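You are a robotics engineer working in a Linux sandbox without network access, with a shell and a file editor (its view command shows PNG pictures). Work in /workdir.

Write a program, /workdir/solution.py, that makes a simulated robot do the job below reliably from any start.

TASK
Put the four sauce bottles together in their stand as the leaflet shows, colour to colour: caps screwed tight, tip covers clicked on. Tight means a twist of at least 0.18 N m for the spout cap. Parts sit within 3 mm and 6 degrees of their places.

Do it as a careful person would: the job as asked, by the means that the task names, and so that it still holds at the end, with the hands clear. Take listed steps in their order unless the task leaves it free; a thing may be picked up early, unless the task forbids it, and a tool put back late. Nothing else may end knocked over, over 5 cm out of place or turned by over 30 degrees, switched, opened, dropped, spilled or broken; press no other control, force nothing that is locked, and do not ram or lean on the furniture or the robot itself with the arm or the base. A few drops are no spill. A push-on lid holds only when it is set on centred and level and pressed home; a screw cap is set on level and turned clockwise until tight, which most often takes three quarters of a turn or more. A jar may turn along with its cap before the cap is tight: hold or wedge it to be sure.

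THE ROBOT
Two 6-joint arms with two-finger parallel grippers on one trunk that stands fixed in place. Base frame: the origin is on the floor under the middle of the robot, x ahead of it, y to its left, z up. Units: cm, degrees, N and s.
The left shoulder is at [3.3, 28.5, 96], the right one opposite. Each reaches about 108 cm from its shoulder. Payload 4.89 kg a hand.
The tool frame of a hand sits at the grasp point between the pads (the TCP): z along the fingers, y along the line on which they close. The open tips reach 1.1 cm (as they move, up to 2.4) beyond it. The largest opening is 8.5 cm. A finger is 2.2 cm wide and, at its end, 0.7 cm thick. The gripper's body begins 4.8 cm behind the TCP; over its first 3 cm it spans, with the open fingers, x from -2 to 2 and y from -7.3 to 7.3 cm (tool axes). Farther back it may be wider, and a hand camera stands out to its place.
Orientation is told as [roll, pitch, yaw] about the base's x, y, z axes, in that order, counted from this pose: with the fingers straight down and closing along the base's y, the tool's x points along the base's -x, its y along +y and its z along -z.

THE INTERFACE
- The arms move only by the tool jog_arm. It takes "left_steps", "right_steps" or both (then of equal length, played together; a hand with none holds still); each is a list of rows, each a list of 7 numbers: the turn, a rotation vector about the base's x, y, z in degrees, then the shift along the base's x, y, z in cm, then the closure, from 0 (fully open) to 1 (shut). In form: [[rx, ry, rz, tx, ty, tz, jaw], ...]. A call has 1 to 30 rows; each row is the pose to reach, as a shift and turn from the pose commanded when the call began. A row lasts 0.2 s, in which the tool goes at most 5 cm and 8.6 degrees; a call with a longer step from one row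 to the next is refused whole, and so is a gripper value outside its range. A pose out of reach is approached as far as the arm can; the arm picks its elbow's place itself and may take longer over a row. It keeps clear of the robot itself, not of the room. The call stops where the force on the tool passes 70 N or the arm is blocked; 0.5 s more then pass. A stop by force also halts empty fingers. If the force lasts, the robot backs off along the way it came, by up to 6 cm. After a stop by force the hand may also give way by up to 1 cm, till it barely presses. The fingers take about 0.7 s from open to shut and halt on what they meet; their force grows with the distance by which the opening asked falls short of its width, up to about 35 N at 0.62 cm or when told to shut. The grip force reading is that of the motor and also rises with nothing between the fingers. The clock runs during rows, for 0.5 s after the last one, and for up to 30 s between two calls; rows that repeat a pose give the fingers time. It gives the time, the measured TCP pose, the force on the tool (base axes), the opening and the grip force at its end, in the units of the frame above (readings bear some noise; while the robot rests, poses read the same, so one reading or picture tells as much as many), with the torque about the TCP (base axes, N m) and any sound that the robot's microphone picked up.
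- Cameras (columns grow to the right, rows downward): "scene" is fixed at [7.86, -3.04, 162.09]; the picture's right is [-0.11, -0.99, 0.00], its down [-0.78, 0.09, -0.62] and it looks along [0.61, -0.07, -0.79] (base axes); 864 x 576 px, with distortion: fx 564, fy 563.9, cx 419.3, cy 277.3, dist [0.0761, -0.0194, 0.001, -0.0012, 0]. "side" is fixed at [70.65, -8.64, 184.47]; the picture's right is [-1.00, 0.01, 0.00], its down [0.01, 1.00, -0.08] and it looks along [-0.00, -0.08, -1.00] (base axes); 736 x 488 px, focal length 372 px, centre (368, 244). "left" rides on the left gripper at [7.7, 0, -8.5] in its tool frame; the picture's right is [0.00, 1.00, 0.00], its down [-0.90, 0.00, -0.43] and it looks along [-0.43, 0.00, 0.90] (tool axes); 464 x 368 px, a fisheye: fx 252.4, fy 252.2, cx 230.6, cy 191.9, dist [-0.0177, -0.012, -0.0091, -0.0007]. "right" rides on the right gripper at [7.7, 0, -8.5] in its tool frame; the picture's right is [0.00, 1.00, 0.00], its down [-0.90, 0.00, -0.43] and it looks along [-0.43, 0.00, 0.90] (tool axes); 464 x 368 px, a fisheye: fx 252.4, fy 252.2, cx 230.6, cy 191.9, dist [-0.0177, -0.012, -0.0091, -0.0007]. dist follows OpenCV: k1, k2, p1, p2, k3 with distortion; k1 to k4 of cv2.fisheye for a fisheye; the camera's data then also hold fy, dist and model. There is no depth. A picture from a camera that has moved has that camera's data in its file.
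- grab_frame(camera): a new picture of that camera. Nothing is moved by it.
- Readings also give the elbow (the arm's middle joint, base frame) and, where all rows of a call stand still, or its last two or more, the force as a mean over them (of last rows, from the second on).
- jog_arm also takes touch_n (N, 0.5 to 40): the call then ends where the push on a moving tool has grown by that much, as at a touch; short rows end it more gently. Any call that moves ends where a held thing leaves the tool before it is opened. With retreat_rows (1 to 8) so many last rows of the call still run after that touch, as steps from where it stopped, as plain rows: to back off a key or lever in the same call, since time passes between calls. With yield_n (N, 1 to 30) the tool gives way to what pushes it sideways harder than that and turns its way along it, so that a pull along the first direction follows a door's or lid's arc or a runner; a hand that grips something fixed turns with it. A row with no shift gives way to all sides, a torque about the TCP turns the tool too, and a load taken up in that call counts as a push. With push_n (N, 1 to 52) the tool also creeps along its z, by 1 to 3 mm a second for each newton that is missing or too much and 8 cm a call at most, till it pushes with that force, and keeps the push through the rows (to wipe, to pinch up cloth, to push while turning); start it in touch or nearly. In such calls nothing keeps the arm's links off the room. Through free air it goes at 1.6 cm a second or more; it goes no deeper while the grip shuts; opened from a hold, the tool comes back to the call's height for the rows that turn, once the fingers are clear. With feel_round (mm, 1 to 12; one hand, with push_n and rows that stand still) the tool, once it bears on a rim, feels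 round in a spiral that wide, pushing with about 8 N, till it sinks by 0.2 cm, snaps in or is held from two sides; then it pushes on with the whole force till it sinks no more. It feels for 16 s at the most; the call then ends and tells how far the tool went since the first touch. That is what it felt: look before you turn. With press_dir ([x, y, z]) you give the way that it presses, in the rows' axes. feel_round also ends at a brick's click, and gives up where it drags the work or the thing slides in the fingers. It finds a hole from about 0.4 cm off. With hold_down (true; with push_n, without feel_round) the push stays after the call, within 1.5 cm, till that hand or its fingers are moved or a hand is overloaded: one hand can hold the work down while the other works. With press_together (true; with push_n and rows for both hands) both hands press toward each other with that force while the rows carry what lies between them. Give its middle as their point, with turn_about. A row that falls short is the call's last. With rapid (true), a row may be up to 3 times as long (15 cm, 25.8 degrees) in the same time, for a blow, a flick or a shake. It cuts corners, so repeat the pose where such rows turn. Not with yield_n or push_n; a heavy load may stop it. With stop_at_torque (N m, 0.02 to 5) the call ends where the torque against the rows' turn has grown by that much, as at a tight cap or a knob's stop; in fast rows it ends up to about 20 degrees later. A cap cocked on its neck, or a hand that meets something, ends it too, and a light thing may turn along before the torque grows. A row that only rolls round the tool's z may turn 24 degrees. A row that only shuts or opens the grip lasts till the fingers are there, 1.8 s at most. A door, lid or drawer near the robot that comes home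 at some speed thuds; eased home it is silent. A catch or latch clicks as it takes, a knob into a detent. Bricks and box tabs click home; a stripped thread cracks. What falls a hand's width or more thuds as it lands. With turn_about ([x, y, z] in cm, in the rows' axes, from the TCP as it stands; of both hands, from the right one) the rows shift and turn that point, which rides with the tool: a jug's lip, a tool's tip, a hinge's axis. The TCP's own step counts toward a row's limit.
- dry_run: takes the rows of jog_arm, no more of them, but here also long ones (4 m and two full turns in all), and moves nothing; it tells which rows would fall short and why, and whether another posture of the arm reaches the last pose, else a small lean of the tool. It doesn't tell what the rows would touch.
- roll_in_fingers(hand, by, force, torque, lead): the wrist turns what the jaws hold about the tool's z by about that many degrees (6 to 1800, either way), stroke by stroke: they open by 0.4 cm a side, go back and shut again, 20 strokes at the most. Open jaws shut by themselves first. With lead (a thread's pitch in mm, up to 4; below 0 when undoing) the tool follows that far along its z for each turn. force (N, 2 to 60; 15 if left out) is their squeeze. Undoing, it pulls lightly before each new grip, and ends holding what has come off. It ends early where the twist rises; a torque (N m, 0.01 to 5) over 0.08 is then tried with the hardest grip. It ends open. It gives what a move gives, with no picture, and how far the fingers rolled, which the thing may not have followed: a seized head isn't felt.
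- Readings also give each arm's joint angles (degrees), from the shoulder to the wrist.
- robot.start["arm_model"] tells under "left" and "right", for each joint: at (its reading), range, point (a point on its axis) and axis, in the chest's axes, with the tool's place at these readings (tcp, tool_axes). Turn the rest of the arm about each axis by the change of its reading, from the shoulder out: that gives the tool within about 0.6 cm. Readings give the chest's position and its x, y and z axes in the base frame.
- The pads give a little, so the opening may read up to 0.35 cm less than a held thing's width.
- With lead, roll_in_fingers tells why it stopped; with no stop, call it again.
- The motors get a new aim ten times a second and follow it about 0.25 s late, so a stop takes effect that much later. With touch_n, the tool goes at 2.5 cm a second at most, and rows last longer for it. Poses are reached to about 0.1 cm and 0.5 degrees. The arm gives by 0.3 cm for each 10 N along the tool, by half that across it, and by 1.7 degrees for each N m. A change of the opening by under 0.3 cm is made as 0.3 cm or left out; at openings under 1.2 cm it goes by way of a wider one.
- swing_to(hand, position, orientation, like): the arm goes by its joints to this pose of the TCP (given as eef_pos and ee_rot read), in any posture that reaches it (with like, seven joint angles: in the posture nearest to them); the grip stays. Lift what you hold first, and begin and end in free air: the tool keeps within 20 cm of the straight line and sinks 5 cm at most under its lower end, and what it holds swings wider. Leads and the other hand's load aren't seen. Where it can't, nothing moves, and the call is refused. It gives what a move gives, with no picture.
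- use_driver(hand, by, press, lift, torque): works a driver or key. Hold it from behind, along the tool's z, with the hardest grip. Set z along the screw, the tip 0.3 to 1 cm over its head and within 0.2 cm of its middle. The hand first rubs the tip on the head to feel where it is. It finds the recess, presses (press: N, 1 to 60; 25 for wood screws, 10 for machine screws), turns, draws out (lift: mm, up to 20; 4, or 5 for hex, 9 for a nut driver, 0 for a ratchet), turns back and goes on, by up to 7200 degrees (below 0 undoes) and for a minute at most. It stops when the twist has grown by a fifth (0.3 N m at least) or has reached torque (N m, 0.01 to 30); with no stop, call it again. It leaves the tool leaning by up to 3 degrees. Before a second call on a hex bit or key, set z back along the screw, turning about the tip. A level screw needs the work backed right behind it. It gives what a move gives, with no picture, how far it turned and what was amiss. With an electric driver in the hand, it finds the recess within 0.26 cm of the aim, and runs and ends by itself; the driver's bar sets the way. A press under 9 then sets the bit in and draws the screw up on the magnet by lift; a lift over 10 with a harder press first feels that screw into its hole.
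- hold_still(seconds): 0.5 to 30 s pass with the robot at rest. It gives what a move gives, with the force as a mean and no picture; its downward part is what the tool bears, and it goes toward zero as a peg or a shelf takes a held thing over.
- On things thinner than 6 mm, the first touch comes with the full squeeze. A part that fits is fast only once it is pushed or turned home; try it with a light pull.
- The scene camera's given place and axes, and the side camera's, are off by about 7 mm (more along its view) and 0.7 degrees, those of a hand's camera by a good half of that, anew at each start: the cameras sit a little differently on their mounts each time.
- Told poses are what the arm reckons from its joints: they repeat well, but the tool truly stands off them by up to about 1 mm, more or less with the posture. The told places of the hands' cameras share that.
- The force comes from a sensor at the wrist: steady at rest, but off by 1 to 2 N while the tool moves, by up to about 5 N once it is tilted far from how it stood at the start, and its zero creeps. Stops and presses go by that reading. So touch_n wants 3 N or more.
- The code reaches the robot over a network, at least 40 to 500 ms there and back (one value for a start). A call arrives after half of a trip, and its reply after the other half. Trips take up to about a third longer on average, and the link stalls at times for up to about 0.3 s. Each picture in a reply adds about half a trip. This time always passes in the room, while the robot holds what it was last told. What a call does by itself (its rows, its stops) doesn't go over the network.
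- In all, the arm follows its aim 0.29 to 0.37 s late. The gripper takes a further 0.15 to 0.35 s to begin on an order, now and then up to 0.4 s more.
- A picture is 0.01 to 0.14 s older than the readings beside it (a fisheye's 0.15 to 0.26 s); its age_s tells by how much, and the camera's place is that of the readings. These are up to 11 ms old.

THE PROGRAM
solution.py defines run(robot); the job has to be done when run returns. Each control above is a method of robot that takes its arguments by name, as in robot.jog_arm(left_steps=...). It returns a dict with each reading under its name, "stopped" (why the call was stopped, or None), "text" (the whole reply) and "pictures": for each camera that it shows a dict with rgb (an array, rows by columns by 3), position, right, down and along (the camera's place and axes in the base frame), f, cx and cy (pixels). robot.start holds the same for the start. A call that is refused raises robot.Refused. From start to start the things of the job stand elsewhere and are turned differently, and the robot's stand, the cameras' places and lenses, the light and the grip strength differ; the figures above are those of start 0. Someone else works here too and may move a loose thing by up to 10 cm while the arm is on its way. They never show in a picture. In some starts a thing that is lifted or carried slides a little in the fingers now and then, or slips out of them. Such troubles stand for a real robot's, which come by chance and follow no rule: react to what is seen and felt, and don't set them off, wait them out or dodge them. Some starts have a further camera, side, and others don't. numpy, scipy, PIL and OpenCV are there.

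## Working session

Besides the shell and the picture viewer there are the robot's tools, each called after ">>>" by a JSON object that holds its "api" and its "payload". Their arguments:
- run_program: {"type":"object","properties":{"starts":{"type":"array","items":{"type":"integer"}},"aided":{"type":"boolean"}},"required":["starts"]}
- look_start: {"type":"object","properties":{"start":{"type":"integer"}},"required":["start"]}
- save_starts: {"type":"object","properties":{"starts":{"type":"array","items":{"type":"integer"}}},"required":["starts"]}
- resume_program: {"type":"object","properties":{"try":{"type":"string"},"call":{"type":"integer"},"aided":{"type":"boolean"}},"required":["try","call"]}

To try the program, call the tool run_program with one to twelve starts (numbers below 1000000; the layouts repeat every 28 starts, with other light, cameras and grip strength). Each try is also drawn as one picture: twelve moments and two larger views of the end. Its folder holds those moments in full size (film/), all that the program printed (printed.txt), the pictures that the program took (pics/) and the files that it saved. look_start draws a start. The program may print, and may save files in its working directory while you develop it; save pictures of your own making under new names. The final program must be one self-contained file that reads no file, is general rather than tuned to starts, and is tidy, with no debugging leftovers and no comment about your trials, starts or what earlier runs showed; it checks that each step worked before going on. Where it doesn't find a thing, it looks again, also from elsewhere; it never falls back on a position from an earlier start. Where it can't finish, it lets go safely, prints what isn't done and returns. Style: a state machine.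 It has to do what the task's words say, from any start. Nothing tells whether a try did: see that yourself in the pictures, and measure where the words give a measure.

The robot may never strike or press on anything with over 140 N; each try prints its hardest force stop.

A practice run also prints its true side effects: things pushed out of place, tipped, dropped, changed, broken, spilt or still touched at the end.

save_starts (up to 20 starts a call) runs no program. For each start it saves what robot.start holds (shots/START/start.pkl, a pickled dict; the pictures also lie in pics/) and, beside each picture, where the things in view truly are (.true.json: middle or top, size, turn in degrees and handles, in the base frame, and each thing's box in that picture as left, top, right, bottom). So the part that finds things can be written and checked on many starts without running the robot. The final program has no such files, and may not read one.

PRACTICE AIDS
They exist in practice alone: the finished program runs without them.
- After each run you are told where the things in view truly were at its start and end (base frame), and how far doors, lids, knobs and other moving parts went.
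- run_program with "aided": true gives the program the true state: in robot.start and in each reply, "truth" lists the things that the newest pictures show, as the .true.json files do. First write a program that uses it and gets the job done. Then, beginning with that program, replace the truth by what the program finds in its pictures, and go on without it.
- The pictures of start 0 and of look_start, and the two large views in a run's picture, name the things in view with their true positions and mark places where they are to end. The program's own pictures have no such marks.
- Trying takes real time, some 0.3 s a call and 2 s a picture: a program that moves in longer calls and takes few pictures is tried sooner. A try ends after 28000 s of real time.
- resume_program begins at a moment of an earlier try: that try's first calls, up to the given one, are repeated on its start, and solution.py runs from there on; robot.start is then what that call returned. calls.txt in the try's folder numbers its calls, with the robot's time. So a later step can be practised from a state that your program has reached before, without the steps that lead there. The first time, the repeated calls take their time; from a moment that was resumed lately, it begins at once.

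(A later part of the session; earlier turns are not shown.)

View /workdir/tmp/m4.png

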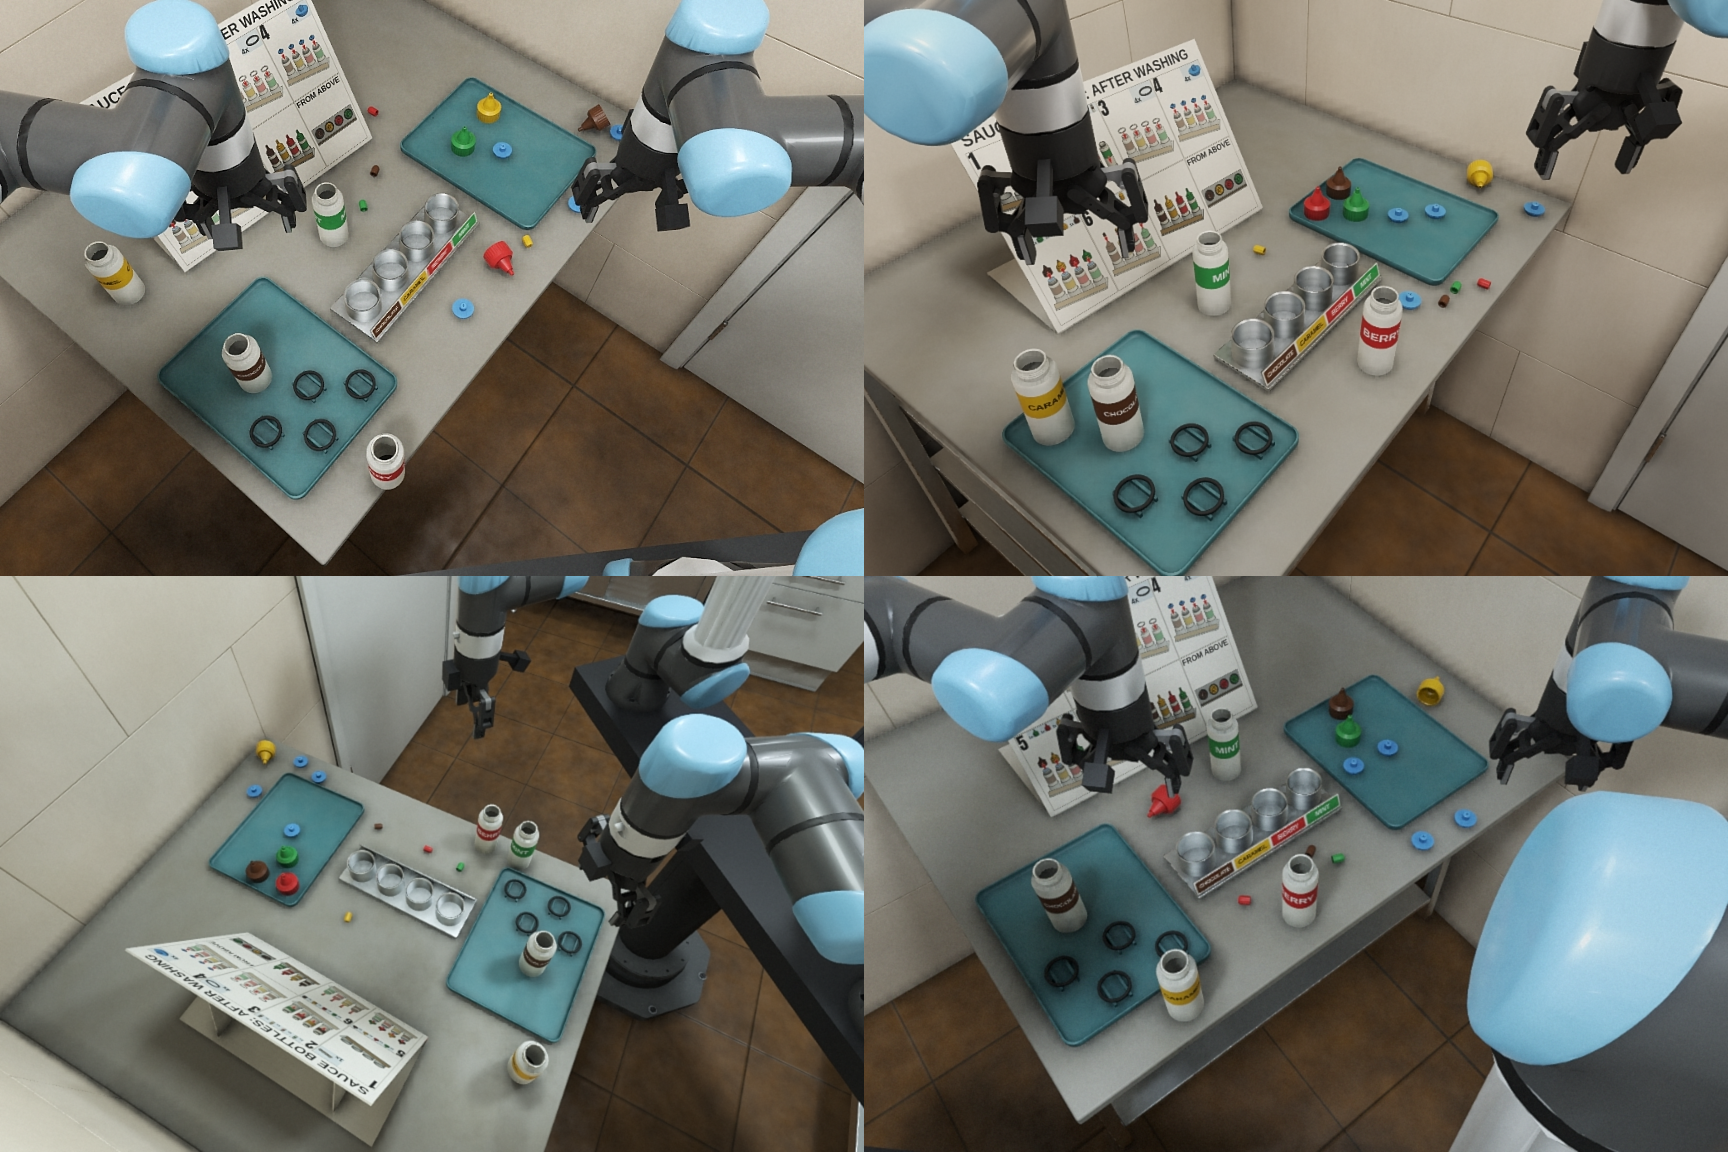

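```bash
cd /workdir; cat > tmp/list.py <<'E'
import json,glob,pickle
import numpy as np
np.set_printoptions(precision=1,suppress=True,linewidth=200)
for i in range(28):
    d=pickle.load(open(f'shots/{i}/start.pkl','rb'))
    P=d['pictures']
    seen={}
    for f in glob.glob(f'shots/{i}/pics/*.true.json'):
        for t in json.load(open(f))['things']:
            seen[(t['name'],tuple(t['centre']))]=t
    st=[t for t in seen.values() if t['name']=='bottle stand'][0]
    print(i,'stand',st['centre'],st['yaw'],'scene',P['scene']['position'],round(P['scene']['f']),P['scene']['rgb'].shape[:2], 'side' in P and (P['side']['position'],P['side']['f']), len(seen), d['left_eef_pos'],d['left_ee_rot'],d['right_eef_pos'],d['right_ee_rot'], P['left']['f'],P['left']['rgb'].shape[:2],P['left'].get('model'))
E
python3 tmp/list.py
```

```text
0 stand [66.0, -7.0, 74.4] -45.0 scene [  7.9  -3.  162.1] 564 (576, 864) (array([ 70.7,  -8.6, 184.5]), 372.5) 16 [65.61, 16.48, 102.72] [0.0, -0.1, 0.0] [53.11, -33.27, 101.63] [0.0, 0.0, 0.0] 252.4 (368, 464) fisheye
1 stand [72.6, 8.2, 74.4] -48.0 scene [  3.5  15.2 161. ] 681 (576, 864) (array([ 58. ,  -9.1, 188.6]), 654.3) 16 [56.76, 24.25, 100.57] [0.0, 0.0, 0.0] [68.1, -19.22, 98.17] [0.0, 0.0, 0.0] 252.4 (368, 464) fisheye
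2 stand [73.6, 9.4, 74.4] -43.0 scene [ 54.6  71.7 149.1] 600 (576, 864) (array([ 51.3, -20.3, 184.7]), 583.3) 16 [57.84, 24.02, 98.73] [0.0, 0.0, 0.0] [59.81, -16.77, 100.12] [0.0, 0.0, 0.0] 252.4 (368, 464) fisheye
3 stand [66.0, -7.0, 74.4] -45.0 scene [ 71.8  -3.9 187.4] 569 (576, 864) (array([-78.5,  14.6, 184.5]), 670.4) 16 [63.74, 17.09, 99.16] [0.0, 0.0, 0.0] [66.88, -34.35, 97.27] [0.0, 0.0, -0.1] 252.4 (368, 464) fisheye
4 stand [64.4, -7.5, 74.4] -44.0 scene [  7.6  -2.8 171.3] 672 (576, 864) (array([ -1.8,  52.7, 122.3]), 633.7) 16 [54.59, 12.6, 102.78] [0.0, 0.0, 0.0] [52.33, -33.52, 102.55] [0.0, 0.0, 0.0] 252.4 (368, 464) fisheye
5 stand [75.7, -11.1, 74.4] -45.0 scene [  5.1   1.4 144.3] 685 (576, 864) (array([ 65.3, -45.9, 177.9]), 510.8) 16 [60.05, 14.84, 100.65] [0.0, -0.1, -0.1] [66.12, -40.77, 102.42] [-0.1, -0.1, 0.0] 252.4 (368, 464) fisheye
6 stand [76.2, -9.0, 74.4] -46.0 scene [ 87.8  39.  170.1] 504 (576, 864) (array([ 44.9, -13.3, 186.6]), 529.3) 16 [53.81, 15.69, 105.3] [0.0, 0.0, 0.0] [58.18, -25.49, 102.1] [0.0, 0.0, 0.0] 252.4 (368, 464) fisheye
7 stand [69.5, -3.5, 74.4] -45.0 scene [  2.3 -15.6 162.9] 706 (576, 864) (array([ 56.9, -37.8, 183.7]), 417.3) 16 [55.44, 8.48, 99.03] [0.0, -0.1, 0.1] [62.22, -40.51, 99.03] [0.1, 0.0, -0.1] 252.4 (368, 464) fisheye
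8 stand [68.4, -4.2, 74.4] -41.0 scene [ 37.  -12.6 177.6] 644 (576, 864) (array([ 65.5, -56. , 210.6]), 667.5) 16 [65.66, 20.04, 106.26] [0.0, -0.1, -0.1] [67.74, -40.71, 99.86] [0.1, 0.0, -0.1] 252.4 (368, 464) fisheye
9 stand [71.7, 0.3, 74.4] -44.0 scene [ 10.7  -1.1 155.4] 757 (576, 864) (array([ 61.3, -19.2, 181.7]), 578.8) 16 [60.43, 33.72, 102.68] [0.0, 0.0, -0.1] [52.94, -18.43, 104.02] [0.0, -0.1, 0.0] 252.4 (368, 464) fisheye
10 stand [73.0, -14.1, 74.4] -45.0 scene [ 61.2  52.5 145.4] 620 (576, 864) (array([ 46.3, -45.6, 179.3]), 528.9) 16 [55.94, 3.87, 107.43] [0.0, 0.0, 0.0] [53.99, -39.65, 106.76] [-0.1, 0.1, 0.0] 252.4 (368, 464) fisheye
11 stand [68.7, -3.7, 74.4] -41.0 scene [ 70.6  52.2 154.8] 598 (576, 864) (array([ 60.4, -27.9, 181.3]), 670.4) 16 [52.9, 18.57, 103.38] [0.0, 0.0, 0.0] [56.46, -26.25, 102.34] [0.0, 0.0, 0.0] 252.4 (368, 464) fisheye
12 stand [72.8, -7.2, 74.4] -45.0 scene [ 16.7  30.2 157.6] 579 (576, 864) (array([ 90.3, -44.5, 182.3]), 335.2) 16 [61.48, 18.4, 99.37] [0.0, -0.1, 0.0] [68.1, -32.92, 104.89] [0.0, 0.0, 0.0] 252.4 (368, 464) fisheye
13 stand [69.3, -2.4, 74.4] -44.0 scene [  1.3 -10.4 161.2] 635 (576, 864) (array([ 50.9, -38. , 182.4]), 550.8) 16 [59.54, 9.58, 97.21] [0.0, 0.0, 0.0] [59.98, -42.0, 100.24] [0.0, 0.1, -0.1] 252.4 (368, 464) fisheye
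14 stand [71.8, -7.0, 74.4] -51.0 scene [-11.9 -17.6 141.1] 785 (576, 864) (array([ 51.5, -27.9, 185.1]), 617.7) 16 [54.57, 12.61, 98.56] [0.0, 0.0, -0.2] [59.95, -43.73, 103.7] [0.0, 0.0, 0.0] 252.4 (368, 464) fisheye
15 stand [72.4, 8.1, 74.4] -43.0 scene [ 11.6  57.9 136.4] 745 (576, 864) (array([ 61.9, -21.3, 183.4]), 530.1) 16 [69.61, 33.02, 101.52] [0.0, 0.0, -0.1] [58.67, -17.59, 103.9] [0.0, 0.1, -0.1] 252.4 (368, 464) fisheye
16 stand [66.0, -7.0, 74.4] -45.0 scene [  6.4  -5.5 157.8] 572 (576, 864) (array([ 61.6, -31.4, 180.5]), 618.2) 16 [54.65, 12.52, 102.68] [0.1, 0.0, -0.1] [59.5, -39.49, 106.58] [0.0, 0.0, -0.1] 252.4 (368, 464) fisheye
17 stand [65.4, -5.9, 74.4] -45.0 scene [ -4.9  13.4 159.7] 633 (576, 864) (array([ 37.4, -30.1, 188.1]), 587.4) 16 [55.68, 6.62, 106.95] [0.0, 0.0, 0.0] [56.94, -43.98, 107.1] [0.0, 0.0, 0.0] 252.4 (368, 464) fisheye
18 stand [74.2, -4.8, 74.4] -46.0 scene [ 64.6  57.9 149. ] 607 (576, 864) (array([ 56.7, -17.6, 182. ]), 553.9) 16 [54.1, 14.73, 103.73] [0.0, 0.0, 0.0] [53.11, -30.88, 106.25] [0.0, -0.1, 0.0] 252.4 (368, 464) fisheye
19 stand [66.1, -6.9, 74.4] -44.0 scene [  5.8  -5.2 167.9] 611 (576, 864) (array([ 82.5, -14.5, 187.9]), 510.8) 16 [63.6, 15.01, 98.66] [0.0, 0.0, 0.0] [60.94, -45.49, 98.74] [0.0, 0.0, 0.0] 252.4 (368, 464) fisheye
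20 stand [69.5, 3.6, 74.4] -45.0 scene [ 72.8  63.8 151.2] 594 (576, 864) (array([ 53.2, -16.4, 177.4]), 670.4) 16 [59.54, 27.09, 97.31] [0.0, 0.0, 0.0] [70.09, -25.67, 97.21] [0.0, 0.0, 0.0] 252.4 (368, 464) fisheye
21 stand [73.0, 0.1, 74.4] -45.0 scene [ 34.2   2.9 181.5] 644 (576, 864) (array([ 74.5, -47.9, 181.5]), 456.7) 16 [61.0, 30.52, 104.42] [0.0, 0.0, 0.0] [61.0, -26.59, 105.06] [0.0, 0.0, 0.0] 252.4 (368, 464) fisheye
22 stand [65.7, -5.7, 74.4] -43.0 scene [  9.1   5.7 163.2] 580 (576, 864) (array([ 55. , -34.6, 182.7]), 670.4) 16 [61.51, 17.23, 102.07] [0.0, -0.2, 0.0] [55.84, -35.64, 102.74] [0.0, 0.0, 0.0] 252.4 (368, 464) fisheye
23 stand [66.0, -7.0, 74.4] -45.0 scene [  9.7 -20.6 164.1] 656 (576, 864) (array([ 64.5, -39.4, 181. ]), 636.8) 16 [54.62, 12.63, 106.68] [0.0, 0.0, 0.0] [62.01, -42.3, 103.71] [0.0, 0.0, 0.0] 252.4 (368, 464) fisheye
24 stand [72.6, 7.0, 74.4] -44.0 scene [ -1.3  13.5 147.4] 745 (576, 864) (array([ 59.6, -12.2, 182.4]), 590.5) 16 [67.07, 36.07, 101.97] [-0.1, -0.1, 0.0] [58.74, -20.73, 103.91] [0.0, 0.0, 0.0] 252.4 (368, 464) fisheye
25 stand [73.0, -7.0, 74.4] -45.0 scene [ 69.2  43.  168.3] 500 (576, 864) (array([ 59.2, -38. , 184.5]), 629.4) 16 [53.88, 15.18, 99.27] [-0.1, 0.0, -0.1] [60.14, -30.98, 105.09] [0.0, 0.0, 0.0] 252.4 (368, 464) fisheye
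26 stand [76.7, 4.8, 74.4] -46.0 scene [  8.9   1.2 154.9] 753 (576, 864) (array([ 63.1, -13.3, 181.4]), 607.0) 16 [66.89, 28.27, 105.97] [0.0, 0.0, 0.0] [59.54, -21.57, 98.5] [0.0, 0.0, 0.0] 252.4 (368, 464) fisheye
27 stand [73.0, -14.1, 74.4] -45.0 scene [-14.5  14.  176.1] 785 (576, 864) (array([ 55.5, -30.8, 181. ]), 431.8) 16 [60.45, 3.85, 101.62] [0.0, 0.0, 0.0] [60.15, -37.43, 103.63] [0.0, -0.2, 0.0] 252.4 (368, 464) fisheye
```

```bash
cd /workdir; cat > tmp/list2.py <<'E'
import json,glob,pickle
import numpy as np
np.set_printoptions(precision=1,suppress=True,linewidth=200)
for i in range(28):
    seen={}
    for f in glob.glob(f'shots/{i}/pics/*.true.json'):
        for t in json.load(open(f))['things']:
            seen[(t['name'],tuple(t['centre']))]=t
    st=[t for t in seen.values() if t['name']=='bottle stand'][0]
    a=np.radians(st['yaw']); R=np.array([[np.cos(a),np.sin(a)],[-np.sin(a),np.cos(a)]])
    s=f"{i:2d} "
    for t in seen.values():
        if t is st: continue
        p=R@(np.array(t['centre'][:2])-st['centre'][:2])
        s+=f"{t['name'].split()[0][:4]}({p[0]:.1f},{p[1]:.1f},{t['centre'][2]}"+(f",t{t['tilt']}" if t['tilt'] else '')+") "
    print(s)
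E
python3 tmp/list2.py
```

```text
 0 choc(-31.0,4.0,79.1) neck(-36.1,-3.5,73.6) drip(10.4,-15.9,73.0) cara(-11.9,10.3,78.5) neck(-27.0,-3.5,73.6) drip(29.0,-0.0,73.6) berr(-3.0,-14.7,78.5) neck(-31.5,-10.0,73.6) drip(32.7,-18.2,73.0) mint(-11.2,-9.7,78.5) neck(-22.0,-9.5,73.6) drip(47.6,-7.3,73.0) spou(49.6,-0.4,73.7,t121) tip(23.5,-17.7,72.7,t90) spou(34.9,7.5,75.3) 
 1 choc(-30.1,2.0,79.1) neck(-34.7,-5.8,73.6) drip(43.3,-14.9,73.0) cara(-23.4,9.2,79.1) neck(-25.6,-5.3,73.6) drip(29.6,3.5,73.6) berr(-12.0,10.8,78.5) neck(-29.8,-12.0,73.6) drip(11.8,-14.0,73.0) mint(-36.7,22.7,78.5) neck(-20.4,-11.0,73.6) drip(17.7,-12.5,73.0) spou(6.1,16.0,73.7,t121) tip(32.1,-13.7,72.7,t90) spou(35.2,11.4,75.3) 
 2 choc(-29.7,3.1,79.1) neck(-35.0,-4.3,73.6) drip(6.1,-17.7,73.0) cara(-35.8,-19.6,78.5) neck(-26.0,-4.5,73.6) drip(29.0,-4.4,73.6) berr(-5.5,-11.6,78.5) neck(-30.7,-11.0,73.6) drip(11.8,-21.5,73.0) mint(-20.2,8.8,79.1) neck(-21.2,-10.7,73.6) drip(45.6,-13.0,73.0) spou(44.0,3.8,73.7,t121) tip(9.7,-13.1,72.7,t90) spou(45.8,-4.4,74.2,t90) 
 3 choc(-31.0,4.0,79.1) neck(-36.1,-3.5,73.6) drip(44.3,-18.1,73.0) cara(-37.7,3.5,79.1) neck(-27.0,-3.5,73.6) drip(29.0,-0.0,73.6) berr(-32.7,26.7,78.5) neck(-31.5,-10.0,73.6) drip(31.6,-15.6,73.3,t17) mint(-27.7,-17.0,78.5) neck(-22.0,-9.5,73.6) drip(46.4,-6.4,73.0) spou(8.1,9.7,73.7,t121) tip(11.7,-15.3,72.7,t90) spou(37.5,22.8,74.2,t90) 
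 4 choc(-30.1,6.0,79.1) neck(-35.3,-1.4,73.6) drip(-1.0,-12.4,73.0) cara(-31.7,32.9,78.5) neck(-26.3,-1.6,73.6) drip(29.8,1.0,73.6) berr(-28.8,-18.9,78.5) neck(-30.9,-8.0,73.6) drip(47.2,-13.9,73.0) mint(-2.9,13.9,78.5) neck(-21.4,-7.7,73.6) drip(28.4,-16.3,73.0) spou(45.4,-8.7,73.7,t121) tip(12.0,17.0,72.7,t90) spou(35.9,8.4,75.3) 
 5 choc(-30.8,5.0,79.1) neck(-35.7,-2.5,73.6) drip(46.3,-16.5,73.0) cara(-35.4,12.5,79.1) neck(-26.8,-2.5,73.6) drip(29.3,1.0,73.6) berr(-0.9,-13.2,78.5) neck(-31.3,-9.0,73.6) drip(12.4,-11.0,73.0) mint(-6.2,12.1,78.5) neck(-21.8,-8.5,73.6) drip(34.2,-3.5,73.6) spou(29.2,13.5,75.3) tip(15.6,-15.2,72.7,t90) spou(47.0,-5.6,74.2,t90) 
 6 choc(-29.7,2.7,79.1) neck(-34.5,-4.9,73.6) drip(45.4,-5.5,73.0) cara(-35.2,20.8,78.5) neck(-25.6,-4.8,73.6) drip(30.4,-0.3,73.6) berr(-9.9,-18.8,78.5) neck(-30.0,-11.3,73.6) drip(34.4,-16.7,73.0) mint(-18.1,-18.5,78.5) neck(-20.5,-10.7,73.6) drip(41.2,-18.5,73.0) spou(30.1,12.2,75.3) tip(13.9,-11.1,72.7,t90) spou(49.1,-15.1,74.2,t90) 
 7 choc(-31.0,4.0,79.1) neck(-36.0,-3.5,73.6) drip(21.5,0.6,73.6) cara(-25.2,-17.5,78.5) neck(-27.1,-3.5,73.6) drip(29.0,-0.0,73.6) berr(-3.8,-15.8,78.5) neck(-31.5,-10.0,73.6) drip(19.9,-17.9,73.0) mint(4.3,14.1,78.5) neck(-22.1,-9.5,73.6) drip(28.5,-19.0,73.0) spou(29.0,12.6,75.3) tip(4.5,-8.5,72.7,t90) spou(45.5,5.6,74.2,t90) 
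 8 choc(-30.3,7.4,79.1) neck(-35.8,0.3,73.6) drip(7.5,17.6,73.0) cara(-6.7,19.3,78.5) neck(-26.8,-0.4,73.6) drip(29.3,-0.8,73.6) berr(-17.1,-15.7,78.5) neck(-31.7,-6.5,73.6) drip(8.4,-10.9,73.0) mint(-32.2,-15.0,78.5) neck(-22.3,-6.7,73.6) drip(34.0,-5.6,73.6) spou(45.5,-19.6,73.7,t121) tip(42.8,-5.6,72.7,t90) spou(47.2,2.3,74.2,t90) 
 9 choc(-29.8,5.3,79.1) neck(-34.9,-2.1,73.6) drip(-0.5,-15.2,73.0) cara(-32.9,12.8,79.1) neck(-25.9,-2.2,73.6) drip(28.6,0.6,73.6) berr(-26.0,34.3,78.5) neck(-30.6,-8.7,73.6) drip(-3.6,15.8,73.0) mint(-20.1,14.0,79.1) neck(-21.0,-8.3,73.6) drip(4.5,16.8,73.0) spou(38.7,-18.5,73.7,t121) tip(18.4,-17.0,72.7,t90) spou(26.4,-15.7,74.2,t90) 
10 choc(-31.0,4.1,79.1) neck(-36.0,-3.5,73.6) drip(17.4,-18.4,73.0) cara(-30.0,-16.7,78.5) neck(-26.9,-3.5,73.6) drip(28.3,2.0,73.6) berr(-10.5,-12.0,78.5) neck(-31.5,-10.0,73.6) drip(24.5,-2.9,73.6) mint(-8.4,12.8,78.5) neck(-22.0,-9.4,73.6) drip(45.4,-14.4,73.0) spou(28.8,14.5,75.3) tip(24.2,-17.5,72.7,t90) spou(3.7,12.2,74.2,t90) 
11 choc(-30.2,6.9,79.1) neck(-35.7,-0.3,73.6) drip(12.3,-10.9,73.0) cara(-13.2,15.3,78.5) neck(-26.7,-1.0,73.6) drip(29.4,-1.3,73.6) berr(-22.0,7.3,79.1) neck(-31.6,-7.1,73.6) drip(46.9,-8.7,73.0) mint(-26.4,14.1,79.1) neck(-22.2,-7.2,73.6) drip(45.8,-1.4,73.0) spou(30.3,11.1,75.3) tip(48.1,-17.8,72.7,t90) spou(31.8,-18.1,74.1,t102) 
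12 choc(-30.9,4.3,79.1) neck(-36.0,-3.2,73.6) drip(-0.1,-10.5,73.0) cara(-36.1,26.5,78.5) neck(-26.9,-3.2,73.6) drip(29.0,0.3,73.6) berr(-7.2,-13.2,78.5) neck(-31.5,-9.7,73.6) drip(19.4,-18.6,73.0) mint(-21.1,7.2,79.1) neck(-21.9,-9.2,73.6) drip(6.9,11.1,73.0) spou(29.1,12.8,75.3) tip(32.1,-11.6,73.3,t90) spou(44.8,7.1,73.7,t121) 
13 choc(-30.1,3.9,79.1) neck(-35.1,-3.5,73.6) drip(29.1,-17.2,73.0) cara(-4.1,11.2,78.5) neck(-26.2,-3.6,73.6) drip(29.2,-0.9,73.6) berr(-2.4,-13.4,78.5) neck(-30.7,-10.1,73.6) drip(12.2,-18.0,73.0) mint(-35.9,12.3,79.1) neck(-21.3,-9.7,73.6) drip(45.7,-17.8,73.0) spou(22.0,-21.2,73.7,t121) tip(38.8,-12.1,73.3,t90) spou(47.8,-9.6,74.2,t90) 
14 choc(-30.4,1.7,79.1) neck(-34.7,-6.3,73.6) drip(-1.2,19.3,73.0) cara(-35.8,8.7,79.1) neck(-25.7,-5.3,73.6) drip(29.6,4.0,73.6) berr(-8.8,-14.5,78.5) neck(-29.5,-12.3,73.6) drip(14.9,-10.9,73.0) mint(-35.1,22.0,78.5) neck(-20.1,-10.8,73.6) drip(32.4,-11.5,73.3,t17) spou(28.3,16.4,75.3) tip(43.4,6.1,72.7,t90) spou(34.9,12.1,75.3) 
15 choc(-29.7,4.9,79.1) neck(-35.0,-2.5,73.6) drip(28.2,-17.7,73.0) cara(-35.7,13.8,79.1) neck(-25.9,-2.8,73.6) drip(29.3,0.5,73.6) berr(-4.9,-14.0,78.5) neck(-30.7,-9.2,73.6) drip(13.3,-18.4,73.0) mint(-22.8,12.5,79.1) neck(-21.2,-9.0,73.6) drip(6.1,-16.7,73.0) spou(2.1,16.1,73.7,t121) tip(33.5,-19.9,72.7,t90) spou(45.4,-15.9,74.2,t90) 
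16 choc(-31.0,4.0,79.1) neck(-36.1,-3.5,73.6) drip(1.1,12.2,73.0) cara(-10.0,11.0,78.5) neck(-27.0,-3.5,73.6) drip(27.9,1.1,73.6) berr(4.9,-16.8,78.5) neck(-31.5,-10.0,73.6) drip(17.9,-18.3,73.0) mint(-10.3,-13.8,78.5) neck(-22.0,-9.5,73.6) drip(44.1,12.5,73.0) spou(27.6,13.5,75.3) tip(31.0,-18.6,72.7,t90) spou(47.0,-10.2,74.2,t90) 
17 choc(-29.8,3.6,79.1) neck(-34.9,-3.9,73.6) drip(10.8,-10.7,73.0) cara(-35.3,24.5,78.5) neck(-25.8,-3.9,73.6) drip(30.2,-0.4,73.6) berr(-13.2,-19.0,78.5) neck(-30.3,-10.4,73.6) drip(-0.3,-19.4,73.0) mint(9.1,12.6,78.5) neck(-20.8,-9.9,73.6) drip(17.7,-18.7,73.0) spou(47.7,8.3,73.7,t121) tip(22.7,-17.6,72.7,t90) spou(32.9,-16.9,74.2,t90) 
18 choc(-30.2,1.1,79.1) neck(-35.2,-6.5,73.6) drip(49.0,1.9,73.0) cara(-34.5,10.0,79.1) neck(-26.1,-6.3,73.6) drip(28.4,-0.4,73.6) berr(-9.3,11.1,78.5) neck(-30.5,-12.9,73.6) drip(24.8,-5.3,73.6) mint(-24.7,9.4,79.1) neck(-21.0,-12.2,73.6) drip(3.5,-15.4,73.0) spou(28.6,12.1,75.3) tip(43.7,-8.1,72.7,t90) spou(27.4,-20.0,74.2,t90) 
19 choc(-30.4,3.1,79.1) neck(-35.6,-4.3,73.6) drip(2.8,12.1,73.0) cara(-30.2,27.3,78.5) neck(-26.5,-4.5,73.6) drip(29.0,-0.6,73.6) berr(-22.6,8.0,79.1) neck(-31.1,-10.8,73.6) drip(10.8,-15.4,73.0) mint(-6.8,14.5,78.5) neck(-21.6,-10.4,73.6) drip(47.9,-8.2,73.0) spou(29.2,11.8,75.3) tip(35.0,-18.6,72.7,t90) spou(18.9,-21.6,74.2,t90) 
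20 choc(-30.2,3.9,79.1) neck(-35.0,-3.7,73.6) drip(14.7,-19.7,73.0) cara(-20.6,4.4,79.1) neck(-26.0,-3.5,73.6) drip(29.0,-0.0,73.6) berr(-4.9,13.5,78.5) neck(-30.4,-10.2,73.6) drip(34.1,-19.0,73.0) mint(0.3,-15.8,78.5) neck(-20.9,-9.5,73.6) drip(44.9,2.3,73.0) spou(29.1,12.5,75.3) tip(9.3,-17.7,72.7,t90) spou(35.1,7.5,75.3) 
21 choc(-30.9,4.0,79.1) neck(-35.9,-3.5,73.6) drip(-7.4,11.9,73.0) cara(-35.6,11.5,79.1) neck(-26.9,-3.5,73.6) drip(28.8,-0.6,73.6) berr(-12.8,-14.6,78.5) neck(-31.5,-10.0,73.6) drip(8.0,15.9,73.0) mint(-33.9,23.6,78.5) neck(-21.9,-9.5,73.6) drip(33.8,-5.1,73.6) spou(43.2,-12.7,73.7,t121) tip(4.8,10.5,72.7,t90) spou(47.5,2.5,74.2,t90) 
22 choc(-29.7,4.3,79.1) neck(-35.1,-3.0,73.6) drip(6.2,-11.0,73.0) cara(-10.1,11.5,78.5) neck(-26.0,-3.3,73.6) drip(28.4,-0.1,73.6) berr(-13.1,-15.1,78.5) neck(-30.8,-9.7,73.6) drip(16.7,-20.5,73.0) mint(-33.3,26.2,78.5) neck(-21.2,-9.5,73.6) drip(48.6,4.5,73.0) spou(8.4,13.7,73.7,t121) tip(25.0,-18.9,72.7,t90) spou(34.3,7.5,75.3) 
23 choc(-30.9,3.6,79.1) neck(-36.4,-3.5,73.6) drip(-8.8,-9.8,73.0) cara(1.9,16.1,78.5) neck(-27.5,-4.2,73.6) drip(29.0,-0.0,73.6) berr(-19.9,7.1,79.1) neck(-32.4,-10.3,73.6) drip(6.8,-16.7,73.0) mint(-27.1,10.8,79.1) neck(-22.9,-10.6,73.6) drip(47.7,8.3,73.0) spou(49.6,-9.8,73.7,t121) tip(39.9,-18.2,72.7,t90) spou(35.0,7.4,75.3) 
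24 choc(-30.7,5.0,79.1) neck(-35.8,-2.5,73.6) drip(4.7,-12.9,73.0) cara(-4.2,12.0,78.5) neck(-26.8,-2.6,73.6) drip(29.2,-0.2,73.6) berr(-11.5,-15.0,78.5) neck(-31.4,-9.1,73.6) drip(5.1,12.6,73.0) mint(-30.3,12.3,79.1) neck(-21.9,-8.7,73.6) drip(13.3,-12.7,73.0) spou(19.0,-15.7,73.7,t121) tip(49.2,-7.9,72.7,t90) spou(35.3,7.3,75.3) 
25 choc(-30.9,4.0,79.1) neck(-36.0,-3.5,73.6) drip(19.4,-18.0,73.0) cara(-14.8,12.5,78.5) neck(-26.9,-3.5,73.6) drip(29.0,-0.0,73.6) berr(-1.1,-13.9,78.5) neck(-31.5,-10.0,73.6) drip(47.0,2.1,73.0) mint(-30.3,26.9,78.5) neck(-21.9,-9.5,73.6) drip(34.0,-4.5,73.6) spou(40.8,-19.4,73.7,t121) tip(7.9,-9.9,72.7,t90) spou(47.8,-7.4,74.2,t90) 
26 choc(-30.3,2.6,79.1) neck(-35.2,-5.1,73.6) drip(46.4,-18.1,73.0) cara(-11.9,13.0,78.5) neck(-26.2,-4.9,73.6) drip(29.8,-0.4,73.6) berr(-21.9,-20.0,78.5) neck(-30.6,-11.5,73.6) drip(10.3,-14.0,73.0) mint(-21.7,10.2,79.1) neck(-21.0,-10.8,73.6) drip(31.5,-16.5,73.0) spou(29.6,12.0,75.3) tip(-7.5,-13.1,72.7,t90) spou(9.1,10.8,74.2,t90) 
27 choc(-31.0,4.1,79.1) neck(-36.0,-3.5,73.6) drip(0.6,-10.1,73.0) cara(-20.5,-17.3,78.5) neck(-26.9,-3.5,73.6) drip(28.9,-0.6,73.6) berr(-9.7,-11.4,78.5) neck(-31.5,-10.0,73.6) drip(26.9,-12.4,73.6) mint(-10.9,15.4,78.5) neck(-22.0,-9.4,73.6) drip(-0.6,-16.4,73.0) spou(29.1,12.0,75.3) tip(48.5,-13.7,72.7,t90) spou(46.3,-2.9,74.2,t90) 
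```

```bash
cd /workdir; cat > tmp/ortho.py <<'E'
import json,glob,pickle,cv2
import numpy as np
def proj(p,X):
    d=X-p['position']; c=np.stack([d@p['right'],d@p['down'],d@p['along']],-1)
    x=c[...,0]/c[...,2]; y=c[...,1]/c[...,2]
    if p.get('model')=='radial':
        k1,k2,p1,p2,k3=p['dist']; r2=x*x+y*y; s=1+k1*r2+k2*r2*r2+k3*r2**3
        x,y=x*s+2*p1*x*y+p2*(r2+2*x*x), y*s+p1*(r2+2*y*y)+2*p2*x*y
    return p['cx']+p['f']*x, p['cy']+p.get('fy',p['f'])*y
ims=[]
for i in range(28):
    d=pickle.load(open(f'shots/{i}/start.pkl','rb'))
    st=[t for t in json.load(open(f'shots/{i}/pics/000_scene.true.json'))['things'] if t['name']=='bottle stand'][0]
    a=np.radians(st['yaw'])
    u,v=np.meshgrid(np.arange(-60,60,0.25),np.arange(55,-30,-0.25))
    X=np.stack([st['centre'][0]+u*np.cos(a)-v*np.sin(a),st['centre'][1]+u*np.sin(a)+v*np.cos(a),72+0*u],-1)
    p=d['pictures']['side']
    x,y=proj(p,X)
    im=cv2.remap(p['rgb'],x.astype('f4'),y.astype('f4'),cv2.INTER_LINEAR)
    cv2.putText(im,str(i),(5,20),0,0.7,(255,0,255),2)
    ims.append(im)
for k in (0,14):
    sub=ims[k:k+14]+[ims[0]*0]*2
    W=np.vstack([np.hstack(sub[r*4:r*4+4]) for r in range(4)])
    cv2.imwrite(f'tmp/o{k}.png',W[...,::-1])
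E
python3 tmp/ortho.py
```

```text
(no output)
```

View /workdir/tmp/o0.png

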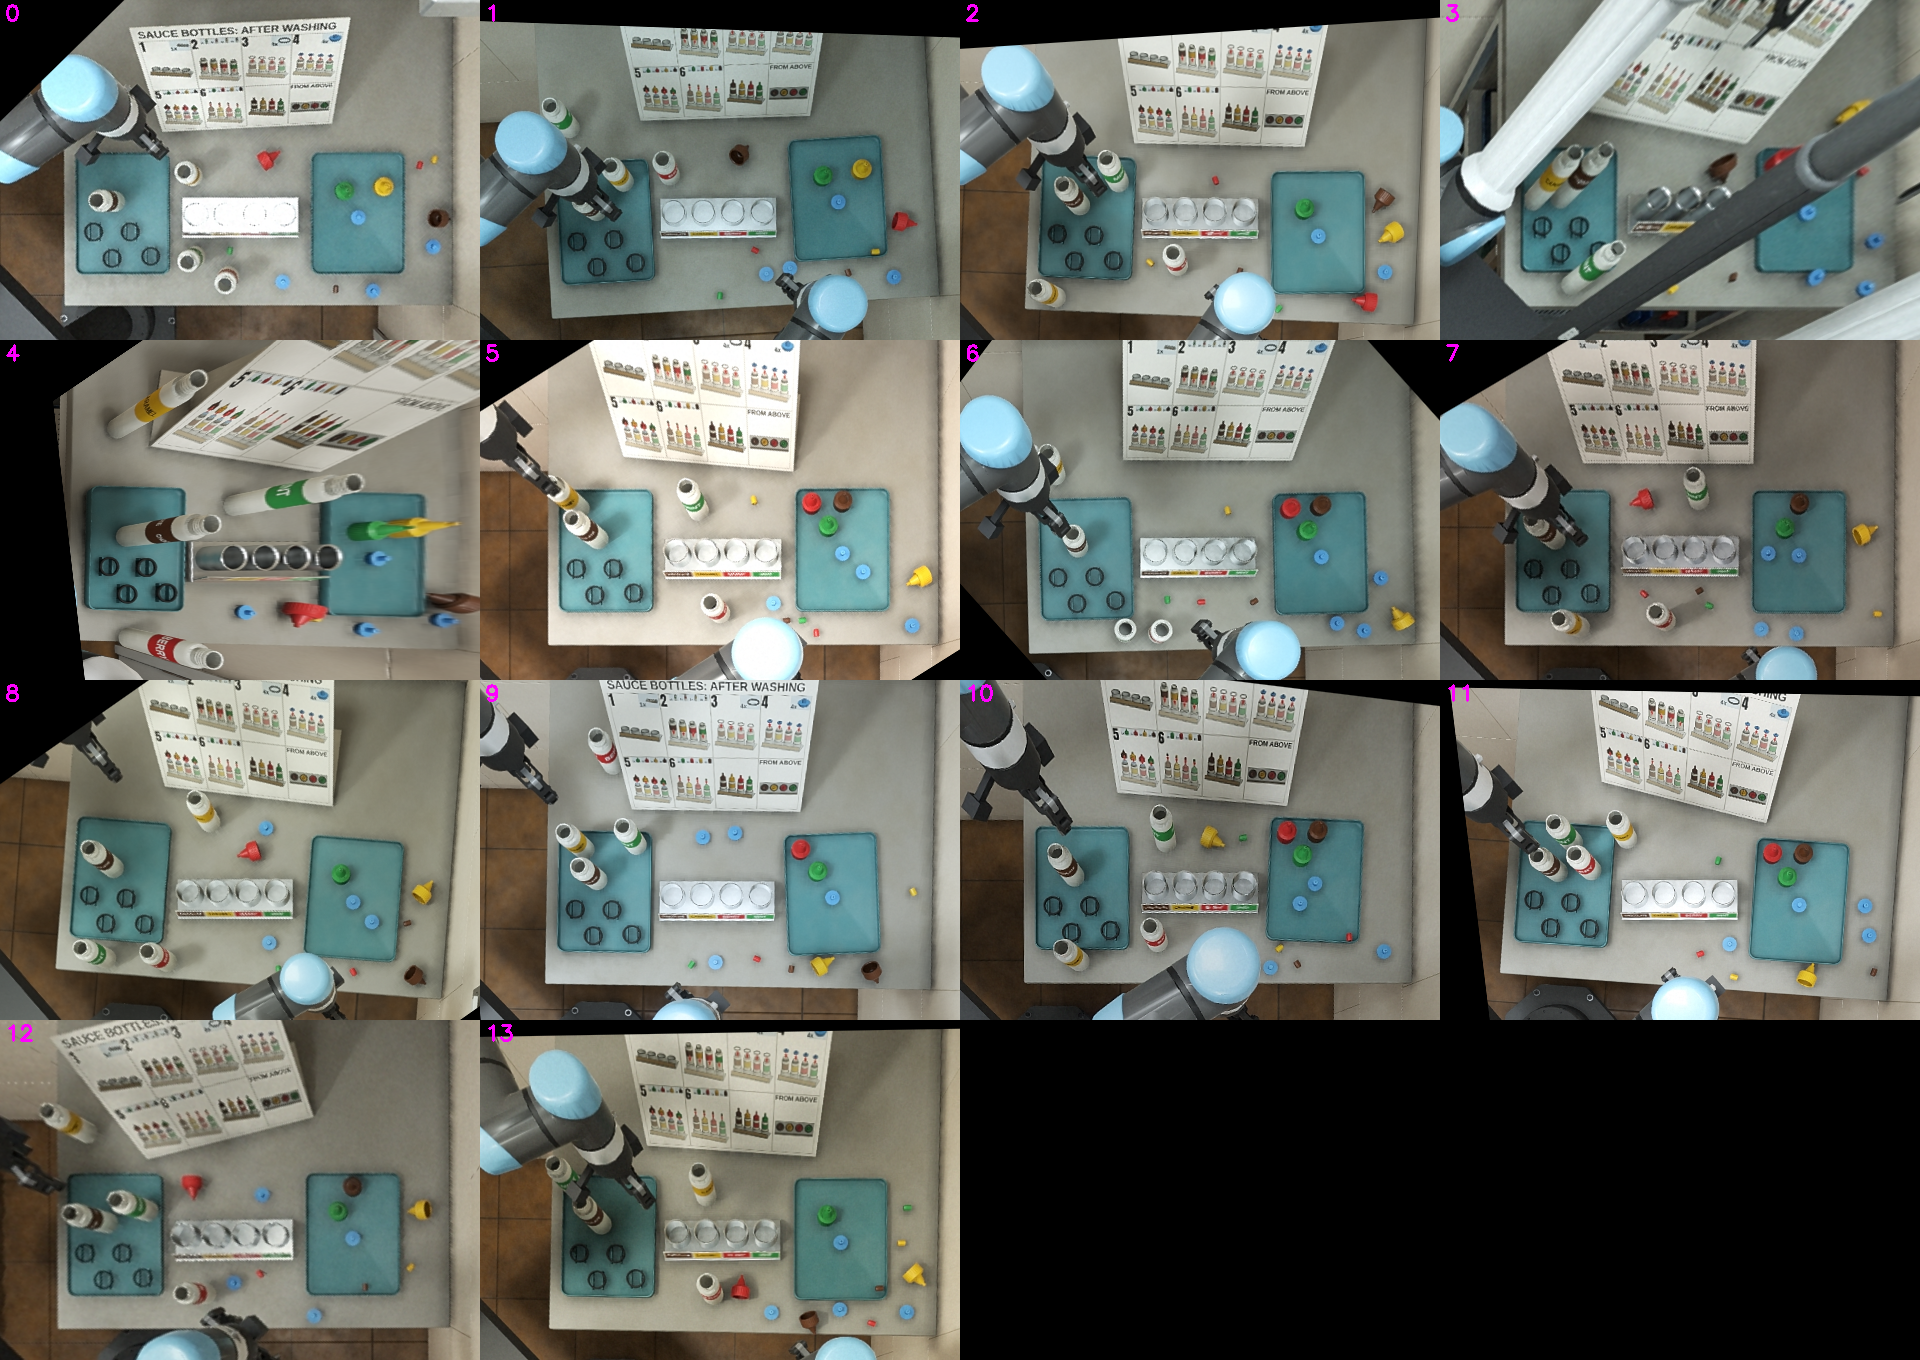

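```bash
cd /workdir; cat > solution.py <<'E'
import numpy as np, os, sys, pickle, time
from scipy.spatial.transform import Rotation as Rot
R0=np.diag([-1.,1,-1])
def Rof(rpy): return Rot.from_euler('xyz',rpy,degrees=True).as_matrix()@R0
class A:
    def __init__(s,robot): s.r=robot; s.last=robot.start
    def pose(s,h): return np.array(s.last[h+'_eef_pos']),Rof(s.last[h+'_ee_rot'])
    def go(s,h,p,R,jaw=0,**kw):
        while True:
            p0,Rr=s.pose(h); d=np.array(p)-p0; rv=Rot.from_matrix(R@Rr.T).as_rotvec(degrees=True)
            n=int(max(np.linalg.norm(d)/4,np.linalg.norm(rv)/8))+1
            rows=[list(rv*k/n)+list(d*k/n)+[jaw] for k in range(1,min(n,30)+1)]
            s.last=s.r.jog_arm(**{h+'_steps':[[float(x) for x in r] for r in rows]},**kw)
            if n<=30 or s.last['stopped']: break
        print(h,np.round(p,1),s.last[h+'_eef_pos'],s.last[h+'_ee_rot'],s.last['stopped'],s.last['t'],list(s.last.get('pictures',{})))
    def cam(s,h,target,dist,along,down):
        along=np.array(along,float); along/=np.linalg.norm(along)
        down=np.array(down,float); down-=along*(along@down); down/=np.linalg.norm(down)
        right=np.cross(down,along)
        Ct=np.array([[0,1,0],[-0.902,0,-0.4316],[-0.4316,0,0.902]]).T
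        R=np.array([right,down,along]).T@Ct.T
        R=Rot.from_matrix(R).as_matrix()
        c=np.array(target)-along*dist
        s.go(h,c-R@np.array([7.7,0,-8.5]),R)
        r=s.r.grab_frame(camera=h); return r
def run(robot):
    print(os.getcwd(), os.listdir('.'), os.path.exists('/workdir/shots'), sys.version, [m for m in dir(robot)])
    a=A(robot)
    a0=np.radians(-45); U=np.array([np.cos(a0),np.sin(a0),0]); V=np.array([-np.sin(a0),np.cos(a0),0]); Z=np.array([0,0,1.])
    O=np.array([66,-7,72.])
    T=lambda u,v,z: O+u*U+v*V+z*Z
    for u,v,z in [(-10,31,17),(12,32,17),(-10,27,8),(12,28,8)]:
        r=a.cam('left',T(u,v,z),22,V*0.6-Z*0.8,V*0.8+Z*0.6)
    print(r['text'], r.keys())
    print(a.last['text'])
    a.go('left',[45,45,105],R0)
    robot.grab_frame(camera='scene')
    a.go('right',[53,-30,102],R0)
    print(robot.dry_run(right_steps=[[0,0,0,40,-10,-20,0]]))
E
```

```text
(no output)
```

>>> {"api": "run_program", "payload": {"starts": [0]}}

```text
start 0: the program ran to its end; ended at 14 s after 12 calls; force stops 0; side effects: none; picture: runs/003_start0/film.png
truly, at the start (base frame, cm): bottle stand middle [66.0, -7.0, 74.4], turned -45.0 degrees; chocolate bottle middle [46.9, 17.7, 79.1], turned -45.0 degrees; neck seal middle [38.0, 16.0, 73.6], turned -45.0 degrees; drip valve middle [62.1, -25.6, 73.0], turned 165.0 degrees; caramel bottle middle [64.9, 8.7, 78.5], turned 49.0 degrees; neck seal middle [44.4, 9.6, 73.6], turned -45.0 degrees; drip valve middle [86.5, -27.5, 73.6], turned -45.0 degrees; berry bottle middle [53.5, -15.3, 78.5], turned 121.0 degrees; neck seal middle [36.6, 8.2, 73.6], turned -45.0 degrees; drip valve middle [76.3, -43.0, 73.0], turned -115.0 degrees; mint bottle middle [51.2, -5.9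, 78.5], turned -128.0 degrees; neck seal middle [43.7, 1.8, 73.6], turned -45.0 degrees; drip valve middle [94.5, -45.8, 73.0], turned -3.0 degrees; spout cap middle [100.8, -42.3, 73.7], turned -49.0 degrees; tip cover middle [70.1, -36.2, 72.7], turned 132.0 degrees; spout cap middle [96.0, -26.4, 75.3], turned -45.0 degrees
truly, at the end (base frame, cm): bottle stand middle [66.0, -7.0, 74.4], turned -45.0 degrees; chocolate bottle middle [46.9, 17.7, 79.1], turned -45.0 degrees; neck seal middle [38.0, 16.0, 73.6], turned -45.0 degrees; drip valve middle [62.1, -25.6, 73.0], turned 165.0 degrees; caramel bottle middle [64.9, 8.7, 78.5], turned 49.0 degrees; neck seal middle [44.4, 9.6, 73.6], turned -45.0 degrees; drip valve middle [86.5, -27.5, 73.6], turned -45.0 degrees; berry bottle middle [53.5, -15.3, 78.5], turned 121.0 degrees; neck seal middle [36.6, 8.2, 73.6], turned -45.0 degrees; drip valve middle [76.3, -43.0, 73.0], turned -115.0 degrees; mint bottle middle [51.2, -5.9, 78.5], turned -128.0 degrees; neck seal middle [43.7, 1.8, 73.6], turned -45.0 degrees; drip valve middle [94.5, -45.8, 73.0], turned -3.0 degrees; spout cap middle [100.8, -42.3, 73.7], turned -49.0 degrees; tip cover middle [70.1, -36.2, 72.7], turned 132.0 degrees; spout cap middle [96.0, -26.4, 75.3], turned -45.0 degrees
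/workdir/runs/003_start0 ['.link', 'solution.py', 'printed.txt', 'pics'] True 3.13.15 (main, Aug  5 2026, 12:25:43) [GCC 15.3.0] ['Refused', '__class__', '__copy__', '__deepcopy__', '__delattr__', '__dict__', '__dir__', '__doc__', '__eq__', '__firstlineno__', '__format__', '__ge__', '__getattr__', '__getattribute__', '__getstate__', '__gt__', '__hash__', '__init__', '__init_subclass__', '__le__', '__lt__', '__module__', '__ne__', '__new__', '__reduce__', '__reduce_ex__', '__repr__', '__setattr__', '__sizeof__', '__static_attributes__', '__str__', '__subclasshook__', '__weakref__', '_answer', '_n', 'start']
left [78.  19.2 99.8] [78.05, 19.13, 99.78] [-0.2, -11.3, 45.0] None 1.9 []
left [94.3  4.3 99.8] [89.63, 8.51, 99.69] [-0.1, -11.4, 45.0] None 4.1 []
left [75.2 16.3 90.8] [75.17, 16.39, 90.76] [-0.3, -11.4, 45.1] None 6.1 []
left [91.5  1.5 90.8] [89.6, 3.25, 90.7] [0.1, -11.3, 45.1] None 8.3 []
taken dict_keys(['stopped', 'text', 'taken', 'pictures'])
t: 8.3
left_eef_pos: [89.6, 3.25, 90.7]
left_ee_rot: [0.1, -11.3, 45.1]
left_wrist_force: [-0.8, -0.1, 0.0]
left_wrist_torque: [-0.01, -0.1, -0.02]
left_opening: 8.53
left_finger_force: 0.1
left_joint angles: [19.2, 75.6, 0.0, 4.1, 84.5, 100.2, 63.8]
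left_elbow: [44.6, 27.79, 106.61]
left hand out of reach, approached as far as the arm can: row 6 (row 6: joint 3 at its end (1 is at the shoulder); short by 2.5 cm and 0.0 degrees)
right_eef_pos: [53.1, -33.26, 101.64]
right_ee_rot: [0.0, 0.0, 0.0]
right_wrist_force: [-0.5, -0.2, 0.0]
right_wrist_torque: [0.03, -0.06, 0.02]
right_opening: 8.53
right_finger_force: 0.0
right_joint angles: [-5.7, -1.5, 0.0, 110.3, 108.9, 90.0, -5.7]
right_elbow: [5.0, -41.21, 138.52]
left joints allow a turn about the tool's z of: [230.0, -110.0]
chest position: [-0.02, 0.01, 96.01]
chest axes: [[1.0, -0.0001, 0.0001], [0.0001, 1.0, 0.0], [-0.0001, 0.0, 1.0]]
left [ 45  45 105] [44.96, 44.93, 105.03] [-0.1, -0.2, -0.1] None 12.7 []
right [ 53 -30 102] [53.03, -29.96, 101.95] [-0.1, 0.0, 0.0] None 13.7 []
{'stopped': None, 'text': 'every row is in reach', 'every row is in reach': '', 'pictures': {}}
```

```bash
cd /workdir; ls -R runs/003_start0 | head -50; cat runs/003_start0/calls.txt; python3 -c "
from PIL import Image
import glob
fs=sorted(glob.glob('runs/003_start0/pics/*_left.png'))[-4:]
W=Image.new('RGB',(464*4,368*4))
for j,f in enumerate(fs):
    W.paste(Image.open(f).rotate(180).resize((928,736),Image.LANCZOS),((j%2)*928,(j//2)*736))
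W.save('tmp/a.png')
"
```

```text
runs/003_start0:
calls.txt
film
film.png
pics
printed.txt
solution.py

runs/003_start0/film:
00_0s.png
01_0s.png
02_6s.png
03_6s.png
04_6s.png
05_13s.png
06_13s.png
07_13s.png
08_13s.png
09_13s.png
10_14s.png
11_14s.png

runs/003_start0/pics:
000_left.json
000_left.png
000_right.json
000_right.png
000_scene.json
000_scene.png
000_side.json
000_side.png
002_left.json
002_left.png
004_left.json
004_left.png
007_left.json
007_left.png
009_left.json
009_left.png
012_scene.json
012_scene.png
1 1.9 s jog_arm
2 2.1 s grab_frame
3 4.1 s jog_arm
4 4.2 s grab_frame
5 6.1 s jog_arm
6 6.2 s grab_frame
7 8.3 s jog_arm
8 8.4 s grab_frame
9 12.7 s jog_arm
10 12.8 s grab_frame
11 13.7 s jog_arm
12 13.9 s dry_run
```

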